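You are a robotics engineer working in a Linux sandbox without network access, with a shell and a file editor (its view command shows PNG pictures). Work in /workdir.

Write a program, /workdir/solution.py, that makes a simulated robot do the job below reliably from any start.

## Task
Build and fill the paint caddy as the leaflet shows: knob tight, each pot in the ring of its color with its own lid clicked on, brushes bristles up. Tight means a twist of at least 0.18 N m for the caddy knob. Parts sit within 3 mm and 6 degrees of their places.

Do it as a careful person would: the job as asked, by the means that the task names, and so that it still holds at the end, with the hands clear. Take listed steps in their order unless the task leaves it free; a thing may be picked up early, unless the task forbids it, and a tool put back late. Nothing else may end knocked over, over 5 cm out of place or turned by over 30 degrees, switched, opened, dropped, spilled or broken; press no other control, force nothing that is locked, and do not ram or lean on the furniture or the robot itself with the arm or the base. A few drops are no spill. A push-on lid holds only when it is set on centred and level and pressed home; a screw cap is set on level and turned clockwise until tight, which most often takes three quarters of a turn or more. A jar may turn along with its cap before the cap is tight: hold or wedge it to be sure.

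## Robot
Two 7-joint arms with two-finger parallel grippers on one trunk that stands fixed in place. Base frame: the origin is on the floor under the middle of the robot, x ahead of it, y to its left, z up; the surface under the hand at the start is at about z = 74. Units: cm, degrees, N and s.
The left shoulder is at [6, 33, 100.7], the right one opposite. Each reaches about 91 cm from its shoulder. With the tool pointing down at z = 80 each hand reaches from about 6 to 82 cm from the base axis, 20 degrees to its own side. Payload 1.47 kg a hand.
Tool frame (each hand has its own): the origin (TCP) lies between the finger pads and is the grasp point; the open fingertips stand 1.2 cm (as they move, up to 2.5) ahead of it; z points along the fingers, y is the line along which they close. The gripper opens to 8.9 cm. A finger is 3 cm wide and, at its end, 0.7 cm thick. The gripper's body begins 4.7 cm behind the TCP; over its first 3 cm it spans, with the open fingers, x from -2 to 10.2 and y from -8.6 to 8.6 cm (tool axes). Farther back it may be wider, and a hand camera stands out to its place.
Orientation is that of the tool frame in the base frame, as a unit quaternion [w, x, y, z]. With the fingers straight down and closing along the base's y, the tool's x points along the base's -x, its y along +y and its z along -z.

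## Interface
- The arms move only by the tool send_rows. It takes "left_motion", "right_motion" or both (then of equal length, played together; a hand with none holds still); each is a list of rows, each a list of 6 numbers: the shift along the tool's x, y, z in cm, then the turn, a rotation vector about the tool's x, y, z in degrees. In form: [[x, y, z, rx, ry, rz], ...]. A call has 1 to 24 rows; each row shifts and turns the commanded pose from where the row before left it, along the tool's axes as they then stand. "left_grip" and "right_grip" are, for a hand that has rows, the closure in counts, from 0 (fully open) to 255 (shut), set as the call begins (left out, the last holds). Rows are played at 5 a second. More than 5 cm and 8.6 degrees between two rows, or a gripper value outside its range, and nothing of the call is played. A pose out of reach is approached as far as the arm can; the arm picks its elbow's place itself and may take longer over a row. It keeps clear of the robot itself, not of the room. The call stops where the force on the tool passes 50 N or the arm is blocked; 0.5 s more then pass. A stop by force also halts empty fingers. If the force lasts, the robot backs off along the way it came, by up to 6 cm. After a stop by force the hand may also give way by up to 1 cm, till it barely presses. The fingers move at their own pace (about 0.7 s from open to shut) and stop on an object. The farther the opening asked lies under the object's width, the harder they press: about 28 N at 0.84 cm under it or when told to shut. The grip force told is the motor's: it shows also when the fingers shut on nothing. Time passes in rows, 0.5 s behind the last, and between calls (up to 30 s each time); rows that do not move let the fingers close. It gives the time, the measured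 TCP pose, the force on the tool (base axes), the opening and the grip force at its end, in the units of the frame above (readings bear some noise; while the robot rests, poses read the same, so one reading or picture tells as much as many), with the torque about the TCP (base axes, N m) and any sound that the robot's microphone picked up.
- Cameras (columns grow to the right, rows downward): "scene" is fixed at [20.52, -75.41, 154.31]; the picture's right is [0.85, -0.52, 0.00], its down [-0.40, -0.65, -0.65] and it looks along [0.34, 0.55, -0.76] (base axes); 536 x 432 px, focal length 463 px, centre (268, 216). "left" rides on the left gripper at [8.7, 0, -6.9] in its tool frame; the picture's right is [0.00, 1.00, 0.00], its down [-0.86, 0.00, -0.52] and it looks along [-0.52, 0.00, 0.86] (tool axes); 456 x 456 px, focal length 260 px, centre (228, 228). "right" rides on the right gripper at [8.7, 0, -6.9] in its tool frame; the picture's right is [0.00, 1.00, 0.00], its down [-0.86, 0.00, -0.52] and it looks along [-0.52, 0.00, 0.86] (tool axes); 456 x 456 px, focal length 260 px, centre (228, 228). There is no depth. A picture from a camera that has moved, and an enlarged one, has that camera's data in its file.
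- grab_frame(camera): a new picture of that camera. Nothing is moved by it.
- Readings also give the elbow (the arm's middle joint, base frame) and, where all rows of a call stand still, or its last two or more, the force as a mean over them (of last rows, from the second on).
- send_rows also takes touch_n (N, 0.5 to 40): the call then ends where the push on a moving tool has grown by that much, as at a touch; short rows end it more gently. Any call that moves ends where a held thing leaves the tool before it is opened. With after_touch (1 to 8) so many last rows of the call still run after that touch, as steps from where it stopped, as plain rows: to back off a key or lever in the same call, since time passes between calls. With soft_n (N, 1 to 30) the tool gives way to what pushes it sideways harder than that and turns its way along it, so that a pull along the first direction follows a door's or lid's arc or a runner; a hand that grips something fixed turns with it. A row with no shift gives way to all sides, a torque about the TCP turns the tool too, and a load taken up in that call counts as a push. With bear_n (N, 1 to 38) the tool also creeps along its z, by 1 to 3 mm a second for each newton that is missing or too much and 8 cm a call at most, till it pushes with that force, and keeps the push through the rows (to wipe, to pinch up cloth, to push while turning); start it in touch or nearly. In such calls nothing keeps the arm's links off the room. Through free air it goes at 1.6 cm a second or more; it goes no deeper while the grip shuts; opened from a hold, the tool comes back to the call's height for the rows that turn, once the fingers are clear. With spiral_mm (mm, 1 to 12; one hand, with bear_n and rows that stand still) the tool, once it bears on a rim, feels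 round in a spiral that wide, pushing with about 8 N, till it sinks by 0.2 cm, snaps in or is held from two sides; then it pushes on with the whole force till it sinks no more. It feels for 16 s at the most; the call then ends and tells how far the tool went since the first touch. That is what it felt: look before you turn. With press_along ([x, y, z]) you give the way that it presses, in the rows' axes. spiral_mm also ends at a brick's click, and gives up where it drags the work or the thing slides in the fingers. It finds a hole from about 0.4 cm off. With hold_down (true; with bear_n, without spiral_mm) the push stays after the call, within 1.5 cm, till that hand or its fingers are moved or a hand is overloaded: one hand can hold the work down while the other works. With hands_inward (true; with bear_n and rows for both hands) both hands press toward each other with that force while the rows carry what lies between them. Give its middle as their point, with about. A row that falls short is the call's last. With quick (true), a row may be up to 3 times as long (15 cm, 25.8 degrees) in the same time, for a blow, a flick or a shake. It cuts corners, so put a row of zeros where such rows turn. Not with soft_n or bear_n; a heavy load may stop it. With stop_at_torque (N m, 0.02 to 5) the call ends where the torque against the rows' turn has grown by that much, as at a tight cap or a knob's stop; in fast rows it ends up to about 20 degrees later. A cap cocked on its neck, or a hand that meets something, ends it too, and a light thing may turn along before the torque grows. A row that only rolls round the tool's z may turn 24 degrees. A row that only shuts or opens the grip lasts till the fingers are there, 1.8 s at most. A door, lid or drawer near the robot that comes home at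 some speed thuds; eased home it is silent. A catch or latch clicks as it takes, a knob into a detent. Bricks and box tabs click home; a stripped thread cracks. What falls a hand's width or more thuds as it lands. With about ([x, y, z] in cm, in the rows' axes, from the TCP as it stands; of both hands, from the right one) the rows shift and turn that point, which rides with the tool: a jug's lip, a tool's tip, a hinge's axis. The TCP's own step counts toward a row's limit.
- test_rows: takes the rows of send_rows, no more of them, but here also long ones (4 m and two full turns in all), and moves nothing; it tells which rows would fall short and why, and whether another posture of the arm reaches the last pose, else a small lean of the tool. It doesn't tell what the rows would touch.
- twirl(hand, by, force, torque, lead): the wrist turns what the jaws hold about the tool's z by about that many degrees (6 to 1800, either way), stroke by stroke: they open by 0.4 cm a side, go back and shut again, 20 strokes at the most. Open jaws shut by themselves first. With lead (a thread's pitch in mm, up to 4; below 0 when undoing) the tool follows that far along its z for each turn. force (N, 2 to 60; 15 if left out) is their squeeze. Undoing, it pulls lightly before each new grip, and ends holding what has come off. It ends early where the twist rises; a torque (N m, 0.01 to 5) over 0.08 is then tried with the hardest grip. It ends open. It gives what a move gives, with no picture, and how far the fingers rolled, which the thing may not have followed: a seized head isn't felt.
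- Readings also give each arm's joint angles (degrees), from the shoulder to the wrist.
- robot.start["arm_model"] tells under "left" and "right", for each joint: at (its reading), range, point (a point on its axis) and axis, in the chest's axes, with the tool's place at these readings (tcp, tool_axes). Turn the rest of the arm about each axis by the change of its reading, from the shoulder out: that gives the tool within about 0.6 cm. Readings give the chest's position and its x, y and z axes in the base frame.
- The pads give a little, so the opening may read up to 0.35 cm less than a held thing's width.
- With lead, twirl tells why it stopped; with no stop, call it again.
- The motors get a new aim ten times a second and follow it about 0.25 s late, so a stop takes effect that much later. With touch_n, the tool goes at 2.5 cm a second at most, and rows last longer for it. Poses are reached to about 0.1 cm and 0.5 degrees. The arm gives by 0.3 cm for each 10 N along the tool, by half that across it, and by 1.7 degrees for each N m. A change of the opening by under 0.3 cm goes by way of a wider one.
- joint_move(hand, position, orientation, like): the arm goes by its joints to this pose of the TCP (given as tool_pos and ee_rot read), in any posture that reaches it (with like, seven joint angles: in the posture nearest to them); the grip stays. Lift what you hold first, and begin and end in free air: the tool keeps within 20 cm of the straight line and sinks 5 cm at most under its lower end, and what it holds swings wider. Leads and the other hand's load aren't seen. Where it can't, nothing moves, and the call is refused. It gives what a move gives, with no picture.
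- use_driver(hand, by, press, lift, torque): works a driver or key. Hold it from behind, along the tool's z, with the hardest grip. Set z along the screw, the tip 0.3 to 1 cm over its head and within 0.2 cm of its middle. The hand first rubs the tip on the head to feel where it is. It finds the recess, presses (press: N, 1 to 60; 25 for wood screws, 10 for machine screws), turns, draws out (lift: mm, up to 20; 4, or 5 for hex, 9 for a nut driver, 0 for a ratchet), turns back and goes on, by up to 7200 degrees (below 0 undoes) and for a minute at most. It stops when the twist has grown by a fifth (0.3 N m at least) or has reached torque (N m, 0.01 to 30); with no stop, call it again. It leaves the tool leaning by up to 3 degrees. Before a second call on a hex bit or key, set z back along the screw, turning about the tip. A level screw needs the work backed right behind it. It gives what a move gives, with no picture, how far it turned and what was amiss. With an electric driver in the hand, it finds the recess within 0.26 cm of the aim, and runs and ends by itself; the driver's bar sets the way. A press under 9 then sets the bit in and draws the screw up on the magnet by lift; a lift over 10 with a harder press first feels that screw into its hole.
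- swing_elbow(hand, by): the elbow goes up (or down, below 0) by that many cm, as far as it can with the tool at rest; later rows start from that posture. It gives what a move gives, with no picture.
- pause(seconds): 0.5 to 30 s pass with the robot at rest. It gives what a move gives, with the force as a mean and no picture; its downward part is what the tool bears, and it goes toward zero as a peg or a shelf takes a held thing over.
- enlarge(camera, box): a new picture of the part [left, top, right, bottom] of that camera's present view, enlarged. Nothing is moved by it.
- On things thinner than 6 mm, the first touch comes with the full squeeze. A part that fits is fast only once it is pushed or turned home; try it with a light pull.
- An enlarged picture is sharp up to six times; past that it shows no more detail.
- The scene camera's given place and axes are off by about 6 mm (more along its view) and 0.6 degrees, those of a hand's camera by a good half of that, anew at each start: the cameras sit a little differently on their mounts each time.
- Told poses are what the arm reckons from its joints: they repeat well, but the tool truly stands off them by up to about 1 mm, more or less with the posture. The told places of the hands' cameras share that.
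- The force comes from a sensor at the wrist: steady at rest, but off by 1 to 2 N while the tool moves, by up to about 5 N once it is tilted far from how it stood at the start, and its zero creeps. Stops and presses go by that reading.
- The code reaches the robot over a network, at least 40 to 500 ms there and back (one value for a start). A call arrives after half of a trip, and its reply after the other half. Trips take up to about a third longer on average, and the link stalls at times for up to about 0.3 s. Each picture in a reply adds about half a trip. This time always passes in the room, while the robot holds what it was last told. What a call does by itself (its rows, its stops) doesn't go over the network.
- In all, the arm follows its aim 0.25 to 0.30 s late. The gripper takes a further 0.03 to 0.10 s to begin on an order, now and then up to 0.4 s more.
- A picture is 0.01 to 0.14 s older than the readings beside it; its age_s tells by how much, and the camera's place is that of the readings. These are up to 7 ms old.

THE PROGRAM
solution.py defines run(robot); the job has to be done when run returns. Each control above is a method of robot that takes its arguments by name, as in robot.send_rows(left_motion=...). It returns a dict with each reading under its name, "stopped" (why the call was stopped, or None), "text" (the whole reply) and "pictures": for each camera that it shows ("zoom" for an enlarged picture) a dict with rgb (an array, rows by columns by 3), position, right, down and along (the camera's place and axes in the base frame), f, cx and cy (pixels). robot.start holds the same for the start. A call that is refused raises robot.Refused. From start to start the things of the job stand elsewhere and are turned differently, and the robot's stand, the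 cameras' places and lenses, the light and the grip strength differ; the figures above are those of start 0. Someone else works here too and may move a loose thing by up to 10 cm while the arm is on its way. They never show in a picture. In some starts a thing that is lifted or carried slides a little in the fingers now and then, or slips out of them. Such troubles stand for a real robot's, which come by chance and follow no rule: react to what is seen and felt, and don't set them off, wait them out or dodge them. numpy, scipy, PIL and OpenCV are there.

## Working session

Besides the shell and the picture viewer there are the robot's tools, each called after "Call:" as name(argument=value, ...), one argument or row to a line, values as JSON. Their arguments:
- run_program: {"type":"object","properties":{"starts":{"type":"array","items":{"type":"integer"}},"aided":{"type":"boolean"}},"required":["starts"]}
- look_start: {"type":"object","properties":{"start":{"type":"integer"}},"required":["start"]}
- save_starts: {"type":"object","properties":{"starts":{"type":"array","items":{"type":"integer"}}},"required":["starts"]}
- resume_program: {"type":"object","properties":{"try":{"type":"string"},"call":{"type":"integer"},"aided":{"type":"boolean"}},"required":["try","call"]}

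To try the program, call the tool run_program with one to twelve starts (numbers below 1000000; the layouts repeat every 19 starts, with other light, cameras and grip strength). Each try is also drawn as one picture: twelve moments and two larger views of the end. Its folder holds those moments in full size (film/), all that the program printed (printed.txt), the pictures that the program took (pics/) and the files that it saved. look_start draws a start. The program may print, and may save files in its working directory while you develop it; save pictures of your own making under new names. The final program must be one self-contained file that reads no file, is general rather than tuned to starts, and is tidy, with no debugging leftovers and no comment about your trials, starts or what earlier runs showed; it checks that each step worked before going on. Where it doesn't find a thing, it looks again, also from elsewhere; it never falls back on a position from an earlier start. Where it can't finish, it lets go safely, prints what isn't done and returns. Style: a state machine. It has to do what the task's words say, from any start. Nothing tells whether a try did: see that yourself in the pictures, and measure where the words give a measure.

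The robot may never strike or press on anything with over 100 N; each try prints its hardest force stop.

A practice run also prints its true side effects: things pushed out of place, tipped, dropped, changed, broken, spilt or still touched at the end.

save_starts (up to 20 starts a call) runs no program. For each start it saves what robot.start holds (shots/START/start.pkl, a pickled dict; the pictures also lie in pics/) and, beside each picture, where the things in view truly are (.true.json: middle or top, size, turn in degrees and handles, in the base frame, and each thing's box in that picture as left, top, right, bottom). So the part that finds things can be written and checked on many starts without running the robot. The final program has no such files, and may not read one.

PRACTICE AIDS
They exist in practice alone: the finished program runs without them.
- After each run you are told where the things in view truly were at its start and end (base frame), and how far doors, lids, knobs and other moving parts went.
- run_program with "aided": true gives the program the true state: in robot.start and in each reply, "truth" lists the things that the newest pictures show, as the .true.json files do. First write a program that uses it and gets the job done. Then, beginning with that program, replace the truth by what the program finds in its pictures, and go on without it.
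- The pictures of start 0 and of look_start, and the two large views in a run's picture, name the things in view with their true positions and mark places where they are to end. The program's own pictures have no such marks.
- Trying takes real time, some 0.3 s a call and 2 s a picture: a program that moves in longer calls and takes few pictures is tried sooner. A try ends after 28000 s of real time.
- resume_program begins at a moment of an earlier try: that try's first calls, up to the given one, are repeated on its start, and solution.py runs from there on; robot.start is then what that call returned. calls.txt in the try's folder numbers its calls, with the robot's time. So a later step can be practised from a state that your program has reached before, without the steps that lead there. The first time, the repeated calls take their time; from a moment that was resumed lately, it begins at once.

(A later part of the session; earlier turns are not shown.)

```bash
cd /workdir && cat src/b_vision.py src/c_find.py
```

```text
# ------------------------------------------------------------------------------------ pictures

def lookup(image, pixels):
    """The image's values at these pixels (an array of any shape that ends in column, row)."""
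    flat = pixels.reshape(-1, 2).astype(np.float32)
    padded = np.zeros((-(-len(flat) // 1024) * 1024, 2), np.float32)
    padded[:len(flat)] = flat
    values = cv2.remap(image, padded.reshape(-1, 1024, 2), None, cv2.INTER_LINEAR)
    return values.reshape(len(padded), -1)[:len(flat)].reshape(pixels.shape[:-1] + image.shape[2:])


def edge_field(image, floor):
    """Edge directions as doubled-angle vectors, whose length tends to 1 for edges well over floor."""
    gx, gy = (cv2.Sobel(image, cv2.CV_32F, *order, scale=1 / 8) for order in ((1, 0), (0, 1)))
    vectors = np.dstack([(gx * gx - gy * gy).sum(2), (2 * gx * gy).sum(2)])
    strength = np.linalg.norm(vectors, axis=2, keepdims=True)
    return vectors / (strength + np.float32(floor ** 2))


def doubled(normals):
    return np.stack([normals[..., 0] ** 2 - normals[..., 1] ** 2, 2 * normals[..., 0] * normals[..., 1]], -1)


@dataclass
class Tint:
    hue: float
    saturation: float
    value: float

    @classmethod
    def of(cls, rgb):
        hue, saturation, value = colorsys.rgb_to_hsv(*(np.asarray(rgb, float) / 255))
        return cls(hue * 360, saturation, value)

    def near(self, hue, within, least_saturation):
        return abs(wrap(self.hue - hue)) < within and self.saturation > least_saturation

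    @property
    def paint(self):
        """The name of the paint that this is, or None."""
        name = min(HUES, key=lambda colour: abs(wrap(self.hue - HUES[colour])))
        return name if self.near(HUES[name], 38 if name == "green" else 22, 0.42 if name == "blue" else 0.3) else None


class View:
    """A picture from a hand's camera, with the camera's model."""

    def __init__(self, picture, opening, mount_error):
        self.rgb = np.ascontiguousarray(picture["rgb"][..., :3], np.uint8)
        self.f, self.centre = picture["f"], np.array([picture["cx"], picture["cy"]]) - 0.5
        axes = Rotation.from_matrix(np.array([picture[k] for k in ("right", "down", "along")]).T).as_matrix()
        self.told = pose(picture["position"], axes)
        self.tool = self.told @ inverse(CAMERA)
        self.opening = opening
        self.soft = cv2.GaussianBlur(np.sqrt(self.rgb.astype(np.float32) / 255), (0, 0), 1.0)
        grain = np.median(np.linalg.norm(np.diff(self.soft, axis=1), axis=2))
        self.floor = float(np.clip(3 * grain, 0.007, 0.014))
        self.edges = edge_field(self.soft, self.floor)
        self.remount(mount_error)

    def remount(self, error):
        """Takes the camera to sit off its told place by error (shift and turn in its own axes)."""
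        self.camera = self.told @ pose(error[:3], rot(error[3:]))
        self.eye = self.camera[:3, 3]
        inside = np.zeros(self.rgb.shape[:2], np.float32)
        inside[2:-2, 2:-2] = 1
        self.inside = self.without(inside, [gripper_blocks(self.opening)[PALM]])
        self.free = self.without(self.inside, gripper_blocks(self.opening)[:PALM])

    def without(self, mask, blocks):
        mask = mask.copy()
        for block in blocks:
            corners = block.reshape(-1, 3)
            corners = corners + 0.15 * np.sign(corners - corners.mean(0))
            corners[:, 2] = np.maximum(corners[:, 2], -7.5)
            pixels = np.clip(self.project(apply(self.tool, corners)), -2e4, 2e4).astype(np.int32)
            cv2.fillConvexPoly(mask, cv2.convexHull(pixels), 0)
        return mask

    def project(self, points):
        local = (points - self.eye) @ self.camera[:3, :3]
        return self.centre + self.f * local[..., :2] / np.maximum(local[..., 2:], 0.1)

    def scale(self, point):
        """Pixels to the cm at a point."""
        return self.f / max((point - self.eye) @ self.camera[:3, 2], 1.0)

    def normals(self, points, tangents):
        way = self.project(points + 0.01 * tangents) - self.project(points)
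        return way[..., ::-1] * (1, -1) / (np.linalg.norm(way, axis=-1, keepdims=True) + 1e-12)

    def shows(self, points, others=()):
        """Which points are in the picture and hidden neither by others nor by the fingers."""
        pixels, local = self.project(points), apply(inverse(self.tool), points)
        in_front = (abs(local[:, 1]) < self.opening / 2 + 0.15) | (local[:, 0] > 1.5)
        shown = np.where(in_front, lookup(self.inside, pixels), lookup(self.free, pixels)) > 0.99
        for shape, frame in others:
            back = inverse(frame)
            shown &= ~shape.hides(apply(back, points), apply(back, self.eye), 0.0)
        return shown

    def tint(self, points, others=(), vivid=False):
        """The median colour at those points that show, or of the most vivid third of them."""
        points = points[self.shows(points, others)]
        if len(points) < 3:
            return Tint(np.nan, np.nan, np.nan)
        colours = lookup(self.rgb, self.project(points)).astype(float)
        if vivid:
            colours = colours[np.argsort(colours.min(1) / (colours.max(1) + 20))[:len(colours) // 3]]
        return Tint.of(np.median(colours, axis=0))

    def plan(self, image, height, corner, cell, size):
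        """The image as it falls on a level plane: rows run along y and columns along x from corner."""
        axes = self.camera[:3, :3]
        plane = axes.T @ np.column_stack([cell * X, cell * Y, (*corner, height) - self.eye])
        lens = np.array([[self.f, 0, self.centre[0]], [0, self.f, self.centre[1]], [0, 0, 1]])
        return cv2.warpPerspective(image, lens @ plane, size, flags=cv2.INTER_LINEAR | cv2.WARP_INVERSE_MAP)


@dataclass
class Match:
    """A shape laid over a picture: support is how well the edges agree, seen how much of it shows."""
    pose: np.ndarray
    support: float
    seen: float


def edges_of(view, shape, frame, others):
    points, tangents = shape.outline(apply(inverse(frame), view.eye))
    points, tangents = apply(frame, points), tangents @ frame[:3, :3].T
    shown = view.shows(points, others)
    return points[shown], tangents[shown], shown.mean()


def moved(frame, pivot, step):
    """The frame after a step (shift, turn) made in the pivot's axes and about its origin."""
    return pivot @ pose(step[:3], rot(step[3:])) @ inverse(pivot) @ frame


def support(view, shape, frame, others=()):
    points, tangents, seen = edges_of(view, shape, frame, others)
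    if len(points) < 8:
        return Match(frame, 0.0, 0.0)
    pixels, normals = view.project(points), view.normals(points, tangents)
    near = pixels[:, None] + normals[:, None] * np.array([-0.7, 0, 0.7])[:, None]
    agreement = (lookup(view.edges, near) * doubled(normals)[:, None]).sum(2).max(1)
    return Match(frame, float(agreement.mean()), float(seen))


def search(view, shape, frame, pivot, spans, others=(), keep=1):
    """The best poses on a grid of steps within spans (shift, turn) from frame, best first."""
    points, tangents, _ = edges_of(view, shape, frame, others)
    if len(points) < 8:
        return [frame]
    stride = 1 + len(points) // 150
    points, tangents = points[::stride], tangents[::stride]
    pixels, normals = view.project(points), view.normals(points, tangents)
    speeds = [np.sqrt(np.mean((view.project(apply(moved(np.eye(4), pivot, 0.01 * unit), points)) - pixels) ** 2) * 2) / 0.01
              for unit in np.eye(6)]
    pitch = 2.5
    while np.prod([2 * np.ceil(s * v / pitch) + 1 for s, v in zip(spans, speeds)]) > 6000:
        pitch *= 1.15
    ticks = [np.linspace(-s, s, 2 * int(np.ceil(s * v / pitch)) + 1) for s, v in zip(spans, speeds)]
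    steps = np.stack(np.meshgrid(*ticks, indexing="ij"), -1).reshape(-1, 6)
    turns = pivot[:3, :3] @ rot(steps[:, 3:])
    places = pivot[:3, 3] + steps[:, :3] @ pivot[:3, :3].T
    tried = apply(inverse(pivot), points) @ turns.transpose(0, 2, 1) + places[:, None]
    edges = cv2.GaussianBlur(view.edges, (0, 0), 0.4 * pitch)
    scores = np.einsum("kni,ni->k", lookup(edges, view.project(tried)), doubled(normals))
    grid = scores.reshape([len(t) for t in ticks])
    peaks = np.flatnonzero(grid == maximum_filter(grid, 3))
    return [moved(frame, pivot, steps[k]) for k in peaks[np.argsort(-scores[peaks])[:keep]]]


def refine(view, shape, frame, pivot, play, others=(), reaches=(5, 3, 2, 2)):
    """Draws the shape onto the nearest edges; play is how freely it may shift and turn."""
    play = np.asarray(play, float)
    units = np.diag(play)[play > 0]
    amounts = np.zeros(len(units))
    for reach in reaches:
        points, tangents, _ = edges_of(view, shape, moved(frame, pivot, amounts @ units), others)
        if len(points) < 8:
            break
        pixels, normals = view.project(points), view.normals(points, tangents)
        offsets = np.arange(-reach - 1, reach + 1.1, 0.5)
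        profile = lookup(view.soft, pixels[:, None] + normals[:, None] * offsets[:, None])
        slope, offsets = np.linalg.norm(profile[:, 2:] - profile[:, :-2], axis=2), offsets[1:-1]
        before, at, after = slope[:, :-2], slope[:, 1:-1], slope[:, 2:]
        merit = ((at >= before) & (at > after)) * at / (at + 2 * view.floor) * np.exp(-(offsets[1:-1] / reach) ** 2)
        best = np.arange(len(points)), merit.argmax(1)
        bend = np.minimum(before[best] - 2 * at[best] + after[best], -1e-9)
        gaps = offsets[1:-1][best[1]] + 0.25 * (before[best] - after[best]) / bend
        trust = (merit[best] > 0) * at[best] ** 2 / (at[best] ** 2 + view.floor ** 2)
        pulls = np.column_stack([((view.project(apply(moved(np.eye(4), pivot, 0.01 * unit), points)) - pixels)
                                  * normals).sum(1) / 0.01 for unit in units])
        change = np.zeros(len(units))
        for _ in range(4):
            weights = trust / (1 + ((gaps - pulls @ change) / (0.3 * reach)) ** 2) / 4
            change = np.linalg.solve(pulls.T @ (pulls * weights[:, None]) + np.eye(len(units)),
                                     pulls.T @ (gaps * weights) - amounts)
        amounts += change
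    return support(view, shape, moved(frame, pivot, amounts @ units), others)


def locate(view, shape, frame, spans, play, pivot=None, others=(), keep=3):
    """Searches round frame, refines the likeliest poses and returns the best match."""
    pivot = pose(frame[:3, 3]) if pivot is None else pivot
    matches = [refine(view, shape, start, start @ inverse(frame) @ pivot, play, others)
               for start in search(view, shape, frame, pivot, spans, others, keep)]
    return max(matches, key=lambda match: match.support)


# ------------------------------------------------------------------------------ finding things

BENCH = np.array([[22.0, -72.0], [104.0, 66.0]])        # the part of the table that is searched


def field_of(view, cell):
    """Corner and size of the grid of table cells that a view can show."""
    rows, columns = view.rgb.shape[:2]
    corners = np.array(list(itertools.product((0, columns), (0, rows))))
    rays = np.column_stack([(corners - view.centre) / view.f, np.ones(4)]) @ view.camera[:3, :3].T
    feet = view.eye[:2] + rays[:, :2] * (view.eye[2] - TABLE) / np.maximum(-rays[:, 2:], 0.5 * np.linalg.norm(rays[:, :2], axis=1, keepdims=True))
    feet = np.vstack([feet, view.eye[:2]])
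    low, high = np.clip(feet.min(0), *BENCH), np.clip(feet.max(0), *BENCH)
    return low, tuple(int(n) for n in np.maximum((high - low) / cell, 8))


def peaks(scores, least, distance, count):
    rows, columns = np.nonzero((scores >= least) & (scores == cv2.dilate(scores, np.ones((distance, distance)))))
    order = np.argsort(-scores[rows, columns])[:count]
    return list(zip(rows[order], columns[order]))


def spot(view, shape, count, cell=0.14):
    """Likely poses of a shape that stands on the table, by the circles of its face."""
    corner, size = field_of(view, cell)
    height = TABLE + shape.face
    edges = edge_field(cv2.GaussianBlur(view.plan(view.soft, height, corner, cell, size), (0, 0), 0.7), view.floor)
    edges *= view.plan(view.free, height, corner, cell, size)[..., None]
    on_face = shape.points[:, 2] == shape.face
    half = int(shape.radius / cell) + 2
    yaws = np.arange(0, shape.period, np.degrees(3 * cell / shape.radius)) if 0 < shape.period < 360 else [0]
    scores = []
    for yaw in yaws:
        cells = np.round(shape.points[on_face] @ rot(Z * yaw).T / cell).astype(int) + half
        kernel = np.zeros((2 * half + 1, 2 * half + 1, 2), np.float32)
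        np.add.at(kernel, (cells[:, 1], cells[:, 0]), -doubled(shape.tangents[on_face] @ rot(Z * yaw).T) / on_face.sum())
        scores.append(sum(cv2.filter2D(edges[..., k], -1, kernel[..., k], borderType=cv2.BORDER_CONSTANT) for k in (0, 1)))
    scores = np.array(scores)
    return [standing(*(corner + cell * np.array([column, row])), yaws[scores[:, row, column].argmax()])
            for row, column in peaks(scores.max(0), 0.27, 11, count)]


def circle(z, *radii):
    return np.array([radius * heading(a) + Z * z for radius in radii for a in range(0, 360, 20)])


class Look:
    """The colours on and round a shape that is laid over a picture."""

    def __init__(self, view, shape, frame, others=()):
        self.view, self.frame, self.others = view, frame, [(shape, frame), *others]
        self.towards = bearing(apply(inverse(frame), view.eye))
        self.ground = view.tint(apply(standing(*frame[:2, 3]), circle(0.1, shape.radius + 1.2)), self.others)

    def at(self, *points, vivid=False):
        return self.view.tint(apply(self.frame, np.vstack(points)), self.others, vivid)

    def flank(self, z0, z1, radius):
        return np.array([radius * heading(self.towards + a) + Z * z for a in (-30, 0, 30) for z in np.linspace(z0, z1, 5)])

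    def brightness(self, tint):
        return tint.value / self.ground.value


def pot_colour(look):
    neck = look.at(circle(3.85, 1.6))
    white = neck.saturation < 0.35 and look.brightness(neck) > 1.05
    return look.at(circle(3.85, 0.5, 0.9), look.flank(0.5, 2.5, 1.85), vivid=True).paint if white else None


def lid_colour(look):
    middle, edge = look.at(circle(1.2, 0.4, 0.9)), look.at(circle(1.2, 1.7))
    even = abs(middle.value - edge.value) < 0.25 * edge.value and abs(middle.saturation - edge.saturation) < 0.2
    return look.at(circle(1.2, 0.9, 1.7), look.flank(0.3, 0.8, 2.1), vivid=True).paint if even else None


def spacer_colour(look):
    top, bore = look.at(circle(5.25, 1.0)), look.at(circle(5.25, 0.35))
    grey = top.saturation < 0.3 and look.brightness(top) > 0.95 and bore.value < 0.55 * top.value
    return "grey" if grey and not look.at(look.flank(1, 4.5, 1.2), vivid=True).near(10, 50, 0.25) else None


def grip_colour(look):
    body = look.at(circle(4.05, 1.1), look.flank(0.6, 3.5, 1.4), vivid=True)
    dark = look.brightness(body) < 1.05 and look.brightness(look.at(circle(4.05, 0.35))) < 0.45
    return "brown" if dark and body.near(0, 50, 0.08) else None


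def knob_colour(look):
    beside = look.at(circle(2.45, 1.8))
    bare = beside.paint != "yellow" and look.brightness(beside) < 1.3
    return "gold" if bare and look.at(circle(2.45, 0.5, 1.1), vivid=True).near(45, 13, 0.4) else None


def holder_colour(look):
    rings = look.at(*(circle(0.75, 0.95) + (x, y, 0) for x, y in SOCKETS))
    return "black" if rings.saturation < 0.4 and look.brightness(rings) < 0.85 else None


def brush_colour(look):
    handle, bristles = look.at(look.flank(6, 10.5, 0.66), vivid=True), look.at(look.flank(14.5, 15.5, 0.62))
    return "teal" if handle.near(190, 18, 0.45) and not bristles.near(190, 18, 0.45) else None


@dataclass(frozen=True, eq=False)
class Kind:
    """A sort of part. It is gripped across width, between its heights low and high.

    On its way onto the base its underside meets something at the heights in gates and ends at seat.
    """
    name: str
    shape: Shape
    colour_of: object
    width: float
    low: float
    high: float
    gates: tuple
    seat: float


SPACERS = Kind("spacer", SPACER, spacer_colour, 2.3, 3.9, 5.2, (STUD_TOP, POST_TOP), DECK)
HOLDERS = Kind("brush holder", HOLDER, holder_colour, 2.3, 0.9, 1.8, (STUD_TOP, POST_TOP), 7.0)
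GRIPS = Kind("carrying grip", GRIP, grip_colour, 2.7, 1.8, 4.0, (STUD_TOP, POST_TOP), 8.8)
KNOBS = Kind("knob", KNOB, knob_colour, 3.0, 1.0, 2.4, (STUD_TOP,), 12.8)
POTS = Kind("pot", POT, pot_colour, 3.6, 1.8, 3.0, (RING_TOP,), DECK)
LIDS = Kind("lid", LID, lid_colour, 4.1, 0.3, 1.05, (5.6,), 4.9)
BRUSHES = Kind("brush", BRUSH, brush_colour, 1.25, 11.75, 14.2, (7.7, SOCKET_TOP), 1.85)
STEPS = (SPACERS, HOLDERS, GRIPS, KNOBS, POTS, LIDS, BRUSHES)           # in the leaflet's order
LOOSE_KINDS = (POTS, LIDS, HOLDERS, GRIPS, SPACERS, KNOBS)              # the least mistakable first


@dataclass
class Sighting:
    kind: Kind
    colour: str
    pose: np.ndarray
    weight: float


def sightings(view, kinds, fixtures):
    """The parts of these kinds that stand loose in the picture, clear of the fixtures."""
    found = []
    for kind in kinds:
        shape = kind.shape
        for frame in spot(view, shape, 3 if shape.period else 14):
            foot = frame[None, :3, 3]
            if any(s.distance(apply(inverse(f), foot)) < 0.5 for s, f in fixtures) or not kind.colour_of(Look(view, shape, frame, fixtures)):
                continue
            match = refine(view, shape, frame, frame, (0.4, 0.4, 0.2, 0, 0, 3 * bool(shape.period)), fixtures, (3, 2))
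            look = Look(view, shape, match.pose, fixtures)
            alone = all(apart(match.pose, s.pose) > 1.0 + s.kind.shape.radius for s in found)
            if match.support > 0.6 and match.seen > 0.5 and look.ground.saturation < 0.33 and alone and kind.colour_of(look):
                weight = (match.support - 0.5) * match.seen * view.scale(frame[:3, 3])
                found.append(Sighting(kind, kind.colour_of(look), on_table(match.pose), weight))
    return found


def on_table(frame):
    return standing(*frame[:2, 3], yaw_of(frame))


def find_rack(view):
    """The match of the wooden brush rack anywhere in the picture, or None."""
    rim = np.array([(x, y, RACK_TOP) for x in np.linspace(-10.4, 10.4, 9) for y in (-1.5, 1.5)])
    for frame in spot(view, RACK, 3, 0.25):
        match = locate(view, RACK, frame, (0.6, 0.4, 0, 0, 0, 3), (0.5, 0.5, 0.3, 0, 0, 3), frame)
        wood = [view.tint(apply(match.pose, points)).near(32, 14, 0.25) for points in np.split(rim, 3)]
        if match.support > 0.45 and match.seen > 0.7 and all(wood):
            return match
    return None


def ring_agreement(view, frame):
    """The share of the visible ring tops that has the colour that it should have."""
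    points = np.vstack([circle(RING_TOP, 2.1) + (x, y, 0) for x, y in RINGS.values()])
    points, hues = apply(frame, points), np.repeat(list(HUES.values()), len(points) // len(RINGS))
    colours = cv2.cvtColor(lookup(view.rgb, view.project(points))[None].astype(np.float32) / 255, cv2.COLOR_RGB2HSV)[0]
    shown = view.shows(points)
    return (shown & (abs(wrap(colours[:, 0] - hues)) < 16) & (colours[:, 1] > 0.3)).sum() / max(shown.sum(), 60)


def find_base(view):
    """The match of the caddy's base anywhere in the picture, or None."""
    for frame in spot(view, BASE, 2, 0.25):
        frame = max((standing(*frame[:2, 3], yaw) for yaw in range(0, 360, 4)), key=lambda f: ring_agreement(view, f))
        match = locate(view, BASE, frame, (0.6, 0.6, 0, 0, 0, 8), (0.5, 0.5, 0.4, 0.4, 0.4, 3))
        if match.support > 0.5 and ring_agreement(view, match.pose) > 0.45:
            return match
    return None


def find_leaflet(views, base):
    """The leaflet's pose, from its lower and side edges in several pictures."""
    places = np.array(list(itertools.product(np.arange(6, 36, 0.6), np.arange(-24, 24, 0.8), [0]))) + (*base[:2, 3], TABLE)
    yaws = np.arange(-24, 25, 2)
    scores = np.zeros((len(yaws), len(places)))
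    for view in views:
        edges = cv2.GaussianBlur(edge_field(view.soft, 2 * view.floor) * view.free[..., None], (0, 0), 2.0)
        for row, yaw in zip(scores, yaws):
            points, tangents = LEAFLET.points[::2] @ rot(Z * yaw).T, LEAFLET.tangents[::2] @ rot(Z * yaw).T
            points = places[:, None] + points
            row += (lookup(edges, view.project(points)) * doubled(view.normals(points, tangents))).sum((1, 2))
    row, column = np.unravel_index(scores.argmax(), scores.shape)
    return standing(*places[column, :2], yaws[row])


def mount_error_from(views, base):
    """How far a hand's camera sits off its told place, from its pictures of the base."""
    matches = [(view, locate(view, BASE, base, (2, 2, 0, 0, 0, 6), (1, 1, 1, 1, 1, 3))) for view in views]
    seen = [(view.told, inverse(view.camera) @ match.pose) for view, match in matches if match.support > 0.55]
    if len(seen) < 2:
        return None

    def misfit(guess):
        back, error = inverse(standing(*guess[6:])), pose(guess[:3], rot(guess[3:6]))
        rests = [back @ told @ error @ local for told, local in seen]
        return np.concatenate([np.r_[rest[:3, 3] / 0.05, turn_of(rest) / 0.12] for rest in rests]
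                              + [guess[:6] / 0.35, [(guess[9] - TABLE) / 0.1]])

    return least_squares(misfit, np.r_[np.zeros(6), base[:2, 3], yaw_of(base), TABLE]).x[:6]
```

```bash
cd /workdir && cat src/d_bench.py src/e_plan.py
```

```text
# ------------------------------------------------------------------------- what is on the table

@dataclass(eq=False)
class Thing:
    """Its place is given on its carrier, if it has one, and is None while it is not known."""
    shape: Shape
    place: np.ndarray = None
    carrier: "Thing" = None

    @property
    def pose(self):
        return self.place if self.carrier is None else self.carrier.pose @ self.place

    def put(self, frame):
        self.place = frame if self.carrier is None else inverse(self.carrier.pose) @ frame

    def bounds(self, margin=0.0):
        """Points round the thing, to aim a camera at."""
        radius = self.shape.radius + margin
        return apply(self.pose, np.vstack([circle(0, radius), circle(self.shape.height if radius < 8 else 2, radius)]))


@dataclass(eq=False)
class Part(Thing):
    kind: Kind = None
    colour: str = None
    failures: int = 0

    def __str__(self):
        return f"{self.colour} {self.kind.name}"


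class Bench:
    """What is known of the things on the table."""

    def __init__(self):
        self.base, self.rack, self.leaflet = Thing(BASE), Thing(RACK), Thing(LEAFLET)
        colours = {SPACERS: ["grey"], HOLDERS: ["black"], GRIPS: ["brown"], KNOBS: ["gold"], POTS: HUES, LIDS: HUES}
        self.parts = [Part(kind.shape, kind=kind, colour=colour) for kind in colours for colour in colours[kind]]
        self.parts += [Part(BRUSH, pose((x, 0, RACK_FLOOR)), self.rack, BRUSHES, "teal") for x in RACK_HOLES]

    def obstacles(self, *left_out):
        things = [self.base, self.rack, self.leaflet, *self.parts]
        return [(thing.shape, thing.pose) for thing in things if thing.place is not None and thing not in left_out]

    def loose(self):
        return [part for part in self.parts if part.carrier is None]

    def seated(self):
        return [part for part in self.parts if part.carrier is self.base]

    def missing(self):
        """The parts that are not yet on the base, in the leaflet's order."""
        return [part for part in self.parts if part.carrier is not self.base]

    def seat(self, part):
        """A part's place in the base's frame. A brush gets the free socket that is farthest from its arm."""
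        if part.kind is not BRUSHES:
            return pose((*RINGS.get(part.colour, (0, 0)), part.kind.seat))
        taken = [other.place for other in self.seated() if other.kind is BRUSHES and other is not part]
        seats = [pose((*socket, part.kind.seat)) for socket in SOCKETS]
        return max((seat for seat in seats if all(apart(seat, other) > 1 for other in taken)),
                   key=lambda seat: apart(self.base.pose @ seat, standing(0, self.rack.pose[1, 3])))

    def note(self, views):
        """Brings the places of the loose parts up to date with these pictures."""
        loose = self.loose()
        kinds, fixtures = [k for k in LOOSE_KINDS if any(part.kind is k for part in loose)], self.obstacles(*loose)
        groups = []
        for sighting in sorted((s for view in views for s in sightings(view, kinds, fixtures)), key=lambda s: -s.weight):
            for group in groups:
                if (group.kind, group.colour) == (sighting.kind, sighting.colour) and apart(group.pose, sighting.pose) < 2:
                    group.weight += sighting.weight
                    break
            else:
                groups.append(sighting)
        unseen = {(part.kind, part.colour): part for part in loose}
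        for group in sorted(groups, key=lambda g: -g.weight):
            part = unseen.get((group.kind, group.colour))
            if part is None or part.place is not None and apart(part.place, group.pose) > 13:
                continue
            if all(other is part or other.place is None or
                   apart(other.place, group.pose) > min(other.shape.radius + part.shape.radius, 4.5) for other in loose):
                part.place = group.pose
                del unseen[group.kind, group.colour]


# ------------------------------------------------------------------------------------ planning

PICK_GAP, RELEASE_GAP = 1.6, 1.0        # how much wider than a part the jaws are opened
CRUISE = 7.5                            # the least height over the table on the way
EASY = 6.0                              # a plan of this cost is good enough


class Arm:
    """The reach and the bulk of one arm; side is 1 for the left and -1 for the right."""
    FLANGE, WRIST_OFFSET, WRIST_RADIUS, STRETCH = 24.7, 7.6, 4.7, 64.8

    def __init__(self, side):
        self.side, self.shoulder = side, np.array([6.0, 33.0 * side, 100.7])

    def wrist(self, tool):
        """Where the wrist is, and by how much the camera is rolled from pointing away from the shoulder."""
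        roll = bearing((tool[:3, 3] - self.shoulder) @ tool[:3, :3])
        return apply(tool, -self.WRIST_OFFSET * heading(roll) - self.FLANGE * Z), roll

    def strain(self, tool):
        """0 for an easy pose, growing towards the arm's limits and infinite beyond them."""
        wrist, roll = self.wrist(tool)
        slack, across = self.STRETCH - np.linalg.norm(wrist - self.shoulder), -self.side * tool[1, 3]
        if slack < 0.4 or abs(roll) > 152 or across > 28:
            return np.inf
        return 1.5 / slack + (roll / 150) ** 4 + max(across, 0) / 25

    def drawn_in(self, tool):
        """The pose, shifted on its level towards the shoulder as far as is needed to reach it."""
        out = self.wrist(tool)[0] - self.shoulder
        excess = np.hypot(*out[:2]) - np.sqrt(max((self.STRETCH - 0.5) ** 2 - out[2] ** 2, 0))
        return shifted(tool, -excess * heading(bearing(out))) if excess > 0 else tool

    def body(self, tool, opening):
        """Points on the hand and on the underside of the wrist and the forearm."""
        wrist, roll = self.wrist(tool)
        under = wrist - self.WRIST_RADIUS * Z
        corners = [apply(tool, -4.4 * heading(roll) - 16.5 * Z), wrist + self.WRIST_RADIUS * tool[:3, 2],
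                   under, under + 0.4 * (self.shoulder - wrist) + 5.5 * Z]
        profile = np.vstack([np.linspace(a, b, count) for a, b, count in zip(corners, corners[1:], (5, 3, 18))])
        across = np.outer(np.linspace(-10, 10, 15), heading(bearing(self.shoulder - wrist) + 90))
        return np.vstack([apply(tool, gripper_skin(round(opening, 1))), *(profile[:, None] + across)])

    def sweep(self, start, goal, vias, height):
        """Poses on one level from over start to over goal. The camera never swings past the shoulder."""
        ends = []
        for tool in (start, goal):
            yaw = bearing(tool[:3, 1]) + 90
            lean = bearing((-tool[2, 2], tool[:3, 2] @ heading(yaw)))
            ends.append(np.array([wrap(yaw - bearing(tool[:3, 3] - self.shoulder)), lean]))
        corners = np.array([start[:2, 3], *vias, goal[:2, 3]])
        marks = np.cumsum(np.r_[0, np.linalg.norm(np.diff(corners, axis=0), axis=1) + 1e-6])
        poses = []
        for share in spread(0, 1, 1 / max(marks[-1] / 2.5, *abs(ends[1] - ends[0]) / 6, 1)):
            position = np.array([*(np.interp(share * marks[-1], marks, column) for column in corners.T), height])
            roll, lean = ends[0] + share * (ends[1] - ends[0])
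            poses.append(self.drawn_in(pose(position, attitude(bearing(position - self.shoulder) + roll, lean))))
        return poses

    def route(self, start, goal, opening, obstacles, load=np.zeros((0, 3))):
        """A short and roomy way in three legs (up, over, down), or None. load is points in the tool's frame."""
        def room_along(poses):
            points = [np.vstack([self.body(tool, opening), apply(tool, load)]) for tool in poses]
            return clearance(np.vstack(points), obstacles, 3.5)

        def column(end, height):
            return [self.drawn_in(shifted(end, Z * rise)) for rise in np.linspace(0, height - end[2, 3], 2 + int(abs(height - end[2, 3]) / 2.5))[1:-1]]

        hang = max(-(np.vstack([gripper_skin(round(opening, 1)), load]) @ tool[2, :3]).min() for tool in (start, goal))
        lowest = TABLE + CRUISE + hang
        heights = [*(lowest + np.arange(0, 28, 2.5)), *(z for z in (start[2, 3], goal[2, 3]) if z > lowest)]
        rings = [[end[:2, 3] + 11 * heading(angle)[:2] for angle in range(0, 360, 45)] for end in (start, goal)]
        detours = [[]] + [[via] for via in rings[0] + rings[1]] + [list(pair) for pair in itertools.product(*rings)]
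        ways = []
        for vias, height in itertools.product(detours, heights):
            length = np.linalg.norm(np.diff([start[:2, 3], *vias, goal[:2, 3]], axis=0), axis=1).sum()
            climb = abs(height - start[2, 3]) + abs(height - goal[2, 3]) + 0.3 * height
            ways.append((length + 6 * len(vias) + climb, vias, height))
        best, least = None, np.inf
        for length, vias, height in sorted(ways, key=lambda way: way[0]):
            if length >= least:
                break
            over, up, down = self.sweep(start, goal, vias, height), column(start, height), column(goal, height)
            slanted = [tool for leg, end in ((up, start), (down, goal)) for tool in leg if apart(tool, end) > 0.2]
            if all(self.strain(tool) < np.inf for tool in over[1:]) and (not slanted or room_along(slanted) > 0.15):
                room = room_along(over)
                if room > 0.7 and length + 8 * (3.5 / room - 1) < least:
                    best, least = (up + over[:1], over[1:], down[::-1] + [goal]), length + 8 * (3.5 / room - 1)
        return best


def clearance(points, obstacles, enough):
    """How far the points keep from the obstacles, up to enough."""
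    least = enough
    for shape, frame in obstacles:
        near = points[points[:, 2] < frame[2, 3] + shape.height + least]
        near = near[np.hypot(*(near[:, :2] - frame[:2, 3]).T) < shape.radius + least]
        if len(near):
            least = min(least, shape.distance(apply(inverse(frame), near)))
    return least


def grasps_of(kind):
    """Pairs of a cost and the tool's pose in the frame of a part, the plainest grasp first."""
    options = [(lean, 0.0) for lean in (0, 10, -10, 15, 17.5, 20, -20, 22.5, 25, 30, -30, 35, 40)]
    options += [(lean, slide) for lean in (0, 10, -10) for slide in (0.6, -0.6) if kind in (POTS, BRUSHES)]
    grasps = []
    for lean, slide in options:
        slope, depth, side = np.tan(np.radians(abs(lean))), (kind.high - kind.low) / 2, 1 if lean >= 0 else -1
        overlap = -depth * slope, min(depth / max(slope, 1e-9), 3.0 * np.hypot(1, slope) - depth * slope)
        lowest_corner, axes = np.array([slide - side * np.mean(overlap), 0, kind.low]), attitude(0, lean)
        grasps.append((abs(lean) / 20 + abs(slide), pose(lowest_corner - axes @ (-side * 1.5, 0, fingertip(kind.width)), axes)))
    return sorted(grasps, key=lambda grasp: grasp[0])


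def release_height(kind, grasp):
    """How high over the base a part's underside is when it is let go: the palm must stay over the stud."""
    if kind.gates[0] != STUD_TOP:
        return kind.seat
    stud = apply(inverse(grasp), Z * (STUD_TOP - kind.seat))
    return kind.seat + max(0.0, (4.1 + stud[2]) / grasp[2, 2])


@dataclass(eq=False)
class Plan:
    """One move of a part, held with grasp: from start to its place on a carrier, or on the table."""
    cost: float
    part: Part
    hand: Arm
    grasp: np.ndarray
    start: np.ndarray
    place: np.ndarray
    carrier: Thing

    @property
    def target(self):
        return self.place if self.carrier is None else self.carrier.pose @ self.place


class Planner:
    """Chooses the hand and the stances for moving one part. Costs at or over a bound count as infinite."""

    def __init__(self, bench, hands, part):
        self.bench, self.hands, self.part, self.kind = bench, hands, part, part.kind
        self.obstacles = bench.obstacles(part)

    def turns(self):
        """The turns about its axis that leave the part as it was."""
        return [standing(0, 0, yaw, 0) for yaw in np.arange(0, 360, self.part.shape.period or 7.5)]

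    def stance(self, hand, grasp, frame, gap, rise, bound):
        """The cost of holding the part in frame, with reach to lift it straight by rise, and its best turn."""
        nearby = [(shape, f) for shape, f in self.obstacles if apart(f, frame) < shape.radius + 12]
        face = apply(frame, circle(self.kind.high, self.kind.width / 2))
        options = []
        for turn in self.turns():
            tool = frame @ turn @ grasp
            options.append((hand.strain(tool) + 0.5 * hand.strain(shifted(tool, Z * rise)), tool, turn))
        best = np.inf, None
        for strain, tool, turn in sorted(options, key=lambda option: option[0]):
            if strain >= min(bound, best[0]):
                break
            room = clearance(hand.body(tool, self.kind.width + gap), self.obstacles, 2.0)
            if room > 0.15:
                eye, hidden = (tool @ CAMERA)[:3, 3] + 3 * Z, np.zeros(len(face), bool)
                for shape, f in nearby:
                    hidden |= shape.hides(apply(inverse(f), face), apply(inverse(f), eye), 0)
                cost = strain + (2.0 / room - 1) + 4 * hidden.mean()
                if cost < min(bound, best[0]):
                    best = cost, turn
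        return best

    def on_table(self, hand, grasp, frame, bound=np.inf):
        cost, turn = self.stance(hand, grasp, frame, PICK_GAP, 6.0 if self.kind is BRUSHES else 3.0, bound)
        return cost, None if turn is None else frame @ turn

    def on_base(self, hand, grasp, bound=np.inf):
        seat = self.bench.seat(self.part)
        height = release_height(self.kind, grasp)
        frame = shifted(self.bench.base.pose @ seat, Z * (height - self.kind.seat))
        cost, turn = self.stance(hand, grasp, frame, RELEASE_GAP, self.kind.gates[0] + 4.0 - height, bound)
        return cost, None if turn is None else seat @ turn

    def direct(self, frame):
        """The best plan that takes the part from frame straight to its seat, or None."""
        best, bound = None, np.inf
        for (cost, grasp), hand in itertools.product(grasps_of(self.kind)[:1 if self.kind is KNOBS else None], self.hands):
            pick_cost, start = self.on_table(hand, grasp, frame, bound - cost)
            if start is not None:
                seat_cost, seat = self.on_base(hand, grasp, bound - cost - pick_cost)
                if seat is not None:
                    bound = cost + pick_cost + seat_cost
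                    best = Plan(bound, self.part, hand, grasp, start, seat, self.bench.base)
        return best

    def free_spots(self):
        """Places on the table between the arms, the roomiest first."""
        spots = [standing(x, y) for x in np.arange(34, 56, 3.0) for y in np.arange(-24, 25, 3.0)]
        return sorted(spots, key=lambda spot: 0.05 * apart(spot, standing(44, 0)) - clearance(spot[None, :3, 3], self.obstacles, 9))

    def relay(self, frame):
        """The best plan that sets the part down where another hand or grasp can take it on, or None."""
        spot = self.free_spots()[0]
        onward = self.direct(spot)
        best, bound = None, np.inf
        for (cost, grasp), hand in itertools.product(grasps_of(self.kind), self.hands if onward else ()):
            pick_cost, start = self.on_table(hand, grasp, frame, bound - cost)
            if start is not None:
                drop_cost, place = self.on_table(hand, grasp, spot, bound - cost - pick_cost)
                if place is not None:
                    bound = cost + pick_cost + drop_cost
                    best = Plan(bound + onward.cost + 2, self.part, hand, grasp, start, place, None)
        return best

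    def best(self):
        plans = [self.direct(self.part.pose)]
        if self.kind is not BRUSHES and (plans[0] is None or plans[0].cost > EASY):
            plans.append(self.relay(self.part.pose))
        return min(filter(None, plans), key=lambda plan: plan.cost, default=None)


def next_plan(bench, hands, parts):
    """A plan for one of these parts. Those with the seats that are hardest to reach come first."""
    def remoteness(part):
        seat = bench.base.pose @ bench.seat(part)
        return min(apart(seat, pose(hand.shoulder)) for hand in hands) - 0.01 * apart(seat, part.pose)

    plans = []
    for part in sorted(parts, key=remoteness, reverse=True):
        plans.append(Planner(bench, hands, part).best())
        if plans[-1] and plans[-1].cost <= EASY:
            break
    return min(filter(None, plans), key=lambda plan: max(plan.cost, EASY) + 1.5 * plans.index(plan), default=None)
```

```bash
cd /workdir && cat src/f_hand.py src/g_job.py
```

```text
# ------------------------------------------------------------------------------ moving a hand

class Trouble(Exception):
    """A step did not work."""


class Hand(Arm):
    """One arm of the robot with its gripper and camera."""
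    STILL = [0.0] * 6

    def __init__(self, robot, name):
        super().__init__(1 if name == "left" else -1)
        self.robot, self.name, self.reply = robot, name, robot.start
        self.lens = robot.start["pictures"][name]
        self.mount_error, self.heard = np.zeros(6), ""
        self.skew = np.eye(4)           # from the told poses of the tool to those that go with the pictures
        self.home = pose((38, 40 * self.side, 106), attitude(10 * self.side))

    def reading(self, name):
        return self.reply[f"{self.name}_{name}"]

    @property
    def told(self):
        w, x, y, z = self.reading("ee_rot")
        return pose(self.reading("tool_pos"), Rotation.from_quat((x, y, z, w)).as_matrix())

    @property
    def tool(self):
        return self.skew @ self.told

    @property
    def opening(self):
        return self.reading("opening")

    def is_at(self, goal, within, turned):
        rest = inverse(self.tool) @ goal
        return np.linalg.norm(rest[:3, 3]) < within and np.linalg.norm(turn_of(rest)) < turned

    def send(self, rows, opening=None, **options):
        """Plays the rows and returns why they were stopped, if they were."""
        if opening is not None:
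            options[f"{self.name}_grip"] = int(np.clip(round(255 * (1 - opening / FULL_OPENING)), 0, 255))
        for first in range(0, len(rows), 24):
            self.reply = self.robot.send_rows(**{f"{self.name}_motion": rows[first:first + 24]}, **options)
            self.heard += "".join(line for line in self.reply["text"].splitlines() if line.startswith("heard"))
            if self.reply["stopped"]:
                return self.reply["stopped"]
        return None

    def rows_through(self, poses, step=3.0):
        rows, last = [], self.tool
        for goal in poses:
            shift, turn = goal[:3, 3] - last[:3, 3], turn_of(inverse(last) @ goal)
            count = int(max(np.linalg.norm(shift) / step, np.linalg.norm(turn) / 8)) + 1
            rows += [[*(shift @ last[:3, :3] @ rot(turn * k / count) / count).tolist(), *(turn / count).tolist()]
                     for k in range(count)]
            last = goal
        return rows

    def move(self, *poses, opening=None, step=3.0):
        """Goes through the poses in free air and comes to rest at the last."""
        stopped = self.send(self.rows_through(poses, step) + [self.STILL] * 2, opening)
        if not stopped and not self.is_at(poses[-1], 0.3, 1.0):
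            stopped = self.send(self.rows_through(poses[-1:], step) + [self.STILL] * 2)
        if stopped or not self.is_at(poses[-1], 0.6, 2.0):
            raise Trouble(f"the {self.name} hand did not get where it was sent ({stopped or 'it fell short'})")

    def feel(self, poses, force):
        """Goes through the poses, one to a row, and tells whether a touch ended that."""
        return bool(self.send(self.rows_through(poses) + [self.STILL], touch_n=force))

    def set_jaws(self, opening):
        self.send([self.STILL], opening)

    def unwind(self, goal):
        """Goes to a pose high over the table by the joints, into the posture with the elbow up."""
        x, y, z, w = Rotation.from_matrix(goal[:3, :3]).as_quat().tolist()
        self.reply = self.robot.joint_move(hand=self.name, position=goal[:3, 3].tolist(), orientation=[w, x, y, z],
                                           like=[22.0 * self.side, 0, 0, 110, 0, 70, 0])
        if not self.is_at(goal, 1.0, 3.0):
            self.move(goal)

    def look(self, points=None, box=None):
        """A new picture: the whole view, a box of it, or the part of it round some points."""
        if points is not None:
            local = apply(inverse(self.tool @ CAMERA), points)
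            size = self.lens["rgb"].shape[0]
            pixels = np.clip(self.lens["f"] * local[:, :2] / np.maximum(local[:, 2:], 1) + (self.lens["cx"], self.lens["cy"]), 0, size)
            side = int(np.clip(np.ptp(pixels, axis=0).max() + 24, size / 5, size))
            corner = np.clip((pixels.min(0) + pixels.max(0) - side) / 2, 0, size - side).astype(int).tolist()
            box = [*corner, corner[0] + side, corner[1] + side]
        if box is None:
            picture = self.robot.grab_frame(camera=self.name)["pictures"][self.name]
        else:
            picture = self.robot.enlarge(camera=self.name, box=box)["pictures"]["zoom"]
        view = View(picture, self.opening, self.mount_error)
        self.skew = view.tool @ inverse(self.told)
        return view


# ------------------------------------------------------------------------------------- the job

class State(Enum):
    SURVEY = auto()         # look over the table
    CALIBRATE = auto()      # find how the hand cameras sit, then the parts
    CHOOSE = auto()         # plan the leaflet's next step
    SEARCH = auto()         # look for a part whose place is not known
    APPROACH = auto()       # go over the part and see that it is still there
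    GRASP = auto()
    CARRY = auto()
    ALIGN = auto()          # measure the held part and its seat, and line them up
    INSERT = auto()
    TIGHTEN = auto()
    RELEASE = auto()
    CHECK = auto()          # see that the part sits in its place
    INSPECT = auto()        # look at the finished caddy
    FINISH = auto()


STATIONS = {"left": [(45, 28, 0), (68, 28, 0), (56, 6, 0)], "right": [(45, -34, 0), (68, -34, 0), (56, -12, 0)]}
MORE_STATIONS = [(36, 12, 0), (52, 46, 0), (66, 14, -35), (64, 40, 40), (40, 36, -70), (50, 16, 70)]
KNOB_TORQUE = 0.25
MOST_FAILURES = 6


class Job:
    def __init__(self, robot):
        self.robot, self.bench = robot, Bench()
        self.hands = [Hand(robot, "left"), Hand(robot, "right")]
        self.survey_views = {hand: [] for hand in self.hands}
        self.plan = self.hand = self.part = self.held = None
        self.jams, self.faults = 0, []

    def run(self):
        state = State.SURVEY
        while state is not State.FINISH:
            try:
                state = getattr(self, state.name.lower())()
            except (Trouble, self.robot.Refused) as trouble:
                state = self.recover(trouble)
        self.finish()

    # ---- moving

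    def travel(self, hand, goal, opening=None):
        """Takes a hand, with the part that it holds, to goal by a way that is clear."""
        load = apply(inverse(self.plan.grasp), self.held.shape.skin) if self.held else np.zeros((0, 3))
        legs = hand.route(hand.tool, goal, max(opening or 0, hand.opening), self.bench.obstacles(self.held), load)
        if legs is None:
            raise Trouble(f"the {hand.name} hand has no clear way")
        up, over, down = legs
        hand.move(*up, up[-1], *over, over[-1], *down, opening=opening)

    def park(self, hand):
        if not hand.is_at(hand.home, 3, 15):
            self.travel(hand, hand.home)

    def take_turn(self, hand):
        """Gets the other hand out of this one's way."""
        self.park(next(other for other in self.hands if other is not hand))
        self.hand = hand

    def scan(self, hand):
        """The hand's whole view, and its far corners enlarged."""
        size = hand.lens["rgb"].shape[0]
        side = int(0.61 * size)
        return [hand.look(), hand.look(box=[0, 0, side, side]), hand.look(box=[size - side, 0, size, side])]

    def over_base(self, hand, roll, height):
        """A pose from which the hand's camera sees the whole base."""
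        centre = self.bench.base.pose[:3, 3]
        axes = attitude(bearing(centre - hand.shoulder) + roll, 20 if abs(roll) < 45 else 0)
        return hand.drawn_in(pose(centre + Z * height - 6 * axes[:, 2] * (1, 1, 0), axes))

    # ---- measuring

    def sight(self, view, part, span):
        """Measures where a part stands, within span of where it was. Tells whether it is there."""
        others, turn = self.bench.obstacles(part), bool(part.shape.period)
        middle = part.pose @ pose(Z * part.kind.high)
        sway = 1.0 * (part.kind is BRUSHES)
        match = locate(view, part.shape, part.pose, (span, span, 0, 0, 0, 8 * turn), (0.5, 0.5, 0.07, sway, sway, 3 * turn), middle, others)
        if match.support < 0.5 or match.seen < 0.3:
            return False
        part.put(standing(*apply(match.pose, Z * part.kind.high)[:2], yaw_of(match.pose), part.pose[2, 3]))
        return True

    def measure_base(self, hand):
        base = self.bench.base
        others = self.bench.obstacles(base, self.held)
        view = hand.look(base.bounds())
        if self.held:
            others.append((self.held.shape, view.tool @ inverse(self.plan.grasp)))
        match = locate(view, BASE, standing(*base.pose[:2, 3], yaw_of(base.pose)), (0.8, 0.8, 0, 0, 0, 3), (0.5, 0.5, 0.07, 0.1, 0.1, 2), others=others)
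        if match.support < 0.5:
            raise Trouble("the base is not where it was")
        base.place = match.pose

    def measure_hold(self):
        """Measures how the held part lies between the fingers."""
        hand, part, kind = self.hand, self.part, self.part.kind
        held = Thing(part.shape, hand.tool @ inverse(self.plan.grasp))
        view = hand.look(held.bounds(0.7))
        frame = view.tool @ inverse(self.plan.grasp)
        pivot = pose(apply(frame, Z * (kind.low + kind.high) / 2), view.tool[:3, :3])
        others = self.bench.obstacles(part)
        for shift, swing in ((0.6, 8), (1.6, 40)):
            match = locate(view, part.shape, frame, (shift, 0, shift, 0, swing, 0), (0.3, 0.1, 0.3, 0.3, 3, 0), pivot, others)
            if match.support > 0.55:
                break
        else:
            raise Trouble(f"the {part} is not seen in the hand")
        if kind is not BRUSHES and np.linalg.norm(turn_of(inverse(frame) @ match.pose)) < 2.0:
            level = pose(match.pose[:3, 3], frame[:3, :3])
            match = refine(view, part.shape, level, pivot, (0.3, 0.1, 0.3, 0, 0, 0), others, (3, 2, 2))
        self.plan.grasp = inverse(match.pose) @ view.tool

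    def holds(self):
        return abs(self.hand.opening - self.part.kind.width) < 0.4

    def gates(self):
        return self.part.kind.gates if self.plan.carrier else (0.0,)

    def tool_at(self, height):
        """The tool's pose that has the held part upright over its target, its underside at this height."""
        target = self.plan.target
        foot = apply(target, Z * (height - (self.part.kind.seat if self.plan.carrier else 0)))
        return standing(*foot[:2], yaw_of(target), foot[2]) @ self.plan.grasp

    # ---- states

    def survey(self):
        for hand in self.hands:
            hand.move(shifted(hand.tool, Z * (108 - hand.tool[2, 3])))
            hand.unwind(hand.home)
        for hand, views in self.survey_views.items():
            for x, y, yaw in STATIONS[hand.name]:
                hand.move(pose((x, y, 109), attitude(yaw, 20)))
                views += self.scan(hand)
            hand.move(hand.home)
        views = [view for views in self.survey_views.values() for view in views]
        for thing, find in ((self.bench.base, find_base), (self.bench.rack, find_rack)):
            matches = [match for match in map(find, views) if match]
            if not matches:
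                raise Trouble("the base or the brush rack is not seen")
            thing.place = on_table(max(matches, key=lambda match: match.support * match.seen).pose)
        self.bench.leaflet.place = find_leaflet(views, self.bench.base.pose)
        return State.CALIBRATE

    def calibrate(self):
        for hand, earlier in self.survey_views.items():
            self.take_turn(hand)
            views = []
            for roll in (-110 * hand.side, 0, 110 * hand.side):
                self.travel(hand, self.over_base(hand, roll, 24))
                views.append(hand.look(self.bench.base.bounds(1.5)))
            hand.mount_error = mount_error_from(views, self.bench.base.pose)
            if hand.mount_error is None:
                raise Trouble(f"the {hand.name} camera does not see the base well")
            self.measure_base(hand)
            for view in earlier:
                view.remount(hand.mount_error)
        self.bench.note([view for views in self.survey_views.values() for view in views])
        return State.CHOOSE

    def choose(self):
        missing = self.bench.missing()
        if not missing:
            return State.INSPECT
        self.part = next((part for part in missing if part.place is None), None)
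        if self.part:
            return State.SEARCH
        self.part = missing[0]
        self.plan = next_plan(self.bench, self.hands, [part for part in missing if part.kind is self.part.kind])
        if self.plan is None:
            raise Trouble(f"no hand can get at the {self.part}")
        self.part = self.plan.part
        return State.APPROACH

    def search(self):
        stations = [(hand, x, y, yaw) for hand in self.hands for x, y, yaw in STATIONS[hand.name]]
        stations += [(hand, x, y * hand.side, yaw * hand.side) for hand in self.hands for x, y, yaw in MORE_STATIONS]
        for hand, x, y, yaw in sorted(stations, key=lambda station: station[0] is not self.hand):
            self.take_turn(hand)
            self.travel(hand, hand.drawn_in(pose((x, y, 105), attitude(yaw, 20))), FULL_OPENING)
            self.bench.note(self.scan(hand))
            if self.part.place is not None:
                return State.CHOOSE
        self.faults.append(f"the {self.part} is not found")
        return State.FINISH

    def approach(self):
        plan, part, kind = self.plan, self.part, self.part.kind
        self.take_turn(plan.hand)
        rise = max(part.shape.height, CRUISE) + 1.5 - kind.low
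        self.travel(self.hand, self.hand.drawn_in(shifted(plan.start @ plan.grasp, Z * rise)), kind.width + PICK_GAP)
        view = self.hand.look()
        self.bench.note([view])
        if not self.sight(view, part, 2.0):
            part.place = None
            return State.CHOOSE
        room = clearance(self.hand.body(plan.start @ plan.grasp, self.hand.opening), self.bench.obstacles(part), 1)
        return State.GRASP if apart(part.pose, plan.start) < 1.0 and room > 0.1 else State.CHOOSE

    def grasp(self):
        hand, plan, part, kind = self.hand, self.plan, self.part, self.part.kind

        def grip(rise):
            yaw = yaw_of(plan.start) + (wrap(yaw_of(part.pose) - yaw_of(plan.start), 90) if part.shape.period else 0)
            return shifted(standing(*part.pose[:2, 3], yaw, part.pose[2, 3]) @ plan.grasp, Z * rise)

        rise = part.shape.height - kind.low + 1.2
        hand.move(hand.drawn_in(grip(rise)))
        if not self.sight(hand.look(part.bounds(1.5)), part, 0.8):
            return State.APPROACH
        hand.move(hand.drawn_in(grip(rise)))
        if hand.feel([grip(min(rise, 3.0)), grip(0)], 5) and not hand.is_at(grip(0), 0.3, 2):
            raise Trouble(f"the fingers met something on their way down to the {part}")
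        hand.set_jaws(0)
        if not self.holds():
            raise Trouble(f"the fingers did not close on the {part}")
        self.held, self.jams = part, 0
        return State.CARRY

    def carry(self):
        self.travel(self.hand, self.tool_at(self.gates()[0] + 2.5))
        return State.ALIGN

    def align(self):
        for gap in (2.5, 0.9):
            if not self.hand.is_at(self.tool_at(self.gates()[0] + gap), 0.5, 2):
                self.hand.move(self.tool_at(self.gates()[0] + gap))
            if not self.holds():
                raise Trouble(f"the {self.part} has slipped out")
            self.measure_hold()
            if self.plan.carrier is None:
                break
            self.measure_base(self.hand)
        self.hand.move(self.tool_at(self.gates()[0] + 0.9))
        return State.INSERT

    def insert(self):
        hand, kind, on_base = self.hand, self.part.kind, self.plan.carrier is not None
        seat = kind.seat if on_base else 0.0
        end = release_height(kind, self.plan.grasp) if on_base else seat
        snaps = on_base and kind is LIDS
        bottom = end if end > seat else seat - (0.6 if snaps else 0.3)
        heights = [self.gates()[0] + 0.9]
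        while heights[-1] > bottom:
            near = any(-0.5 < heights[-1] - level < 0.75 for level in (*self.gates(), seat))
            heights.append(max(heights[-1] - (0.12 if near else 0.45), bottom))
        hand.heard = ""
        hand.feel([self.tool_at(height) for height in heights[1:]], 11 if snaps else 4)
        if on_base and kind is KNOBS:
            end = STUD_TOP
        if self.holds() and hand.tool[2, 3] < self.tool_at(end)[2, 3] + 0.3:
            return State.TIGHTEN if on_base and kind is KNOBS else State.RELEASE
        self.jams += 1
        hand.move(shifted(hand.tool, Z * (self.tool_at(self.gates()[0] + 2.5)[2, 3] - hand.tool[2, 3])))
        if self.jams > 3:
            raise Trouble(f"the {self.part} does not go into its place")
        return State.ALIGN

    def tighten(self):
        hand = self.hand
        for _ in range(6):
            hand.reply = self.robot.twirl(hand=hand.name, by=1080, torque=KNOB_TORQUE, lead=1.0)
            if hand.reply["stopped"]:
                break
        return State.RELEASE

    def release(self):
        hand, part, kind = self.hand, self.part, self.part.kind
        hand.set_jaws(max(kind.width + RELEASE_GAP, hand.opening))
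        part.place, part.carrier, self.held = self.plan.place, self.plan.carrier, None
        top = max(part.pose[2, 3] + part.shape.height, TABLE + self.gates()[0])
        lowest = apply(hand.tool, gripper_skin(round(hand.opening, 1)))[:, 2].min()
        hand.move(hand.drawn_in(shifted(hand.tool, Z * (top + 2.0 - lowest))))
        return State.CHECK if part.carrier else State.CHOOSE

    def check(self):
        self.measure_base(self.hand)
        self.misfit(self.hand.look(self.part.bounds(1.0)), self.part)
        return State.CHOOSE

    def misfit(self, view, part):
        """How a part on the base lies against its seat: the match and its pose in the seat's frame."""
        pivot = part.pose @ pose(Z * part.shape.height / 2)
        match = locate(view, part.shape, part.pose, (0.2, 0.2, 0.8, 0, 0, 0), (0.05, 0.05, 0.5, 2, 2, 2 * bool(part.shape.period)),
                       pivot, self.bench.obstacles(part))
        return match, inverse(part.pose) @ match.pose

    def inspect(self):
        return State.FINISH

    def recover(self, trouble):
        print(f"Trouble: {trouble}")
        self.faults.append(str(trouble))
        return State.FINISH

    def finish(self):
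        for hand in self.hands:
            try:
                self.park(hand)
            except (Trouble, self.robot.Refused) as trouble:
                self.faults.append(str(trouble))
        self.faults += [f"the {part} is not in its place" for part in self.bench.missing()]
        print("Not done: " + "; ".join(self.faults) if self.faults else "The caddy is built and filled.")


def run(robot):
    Job(robot).run()
```

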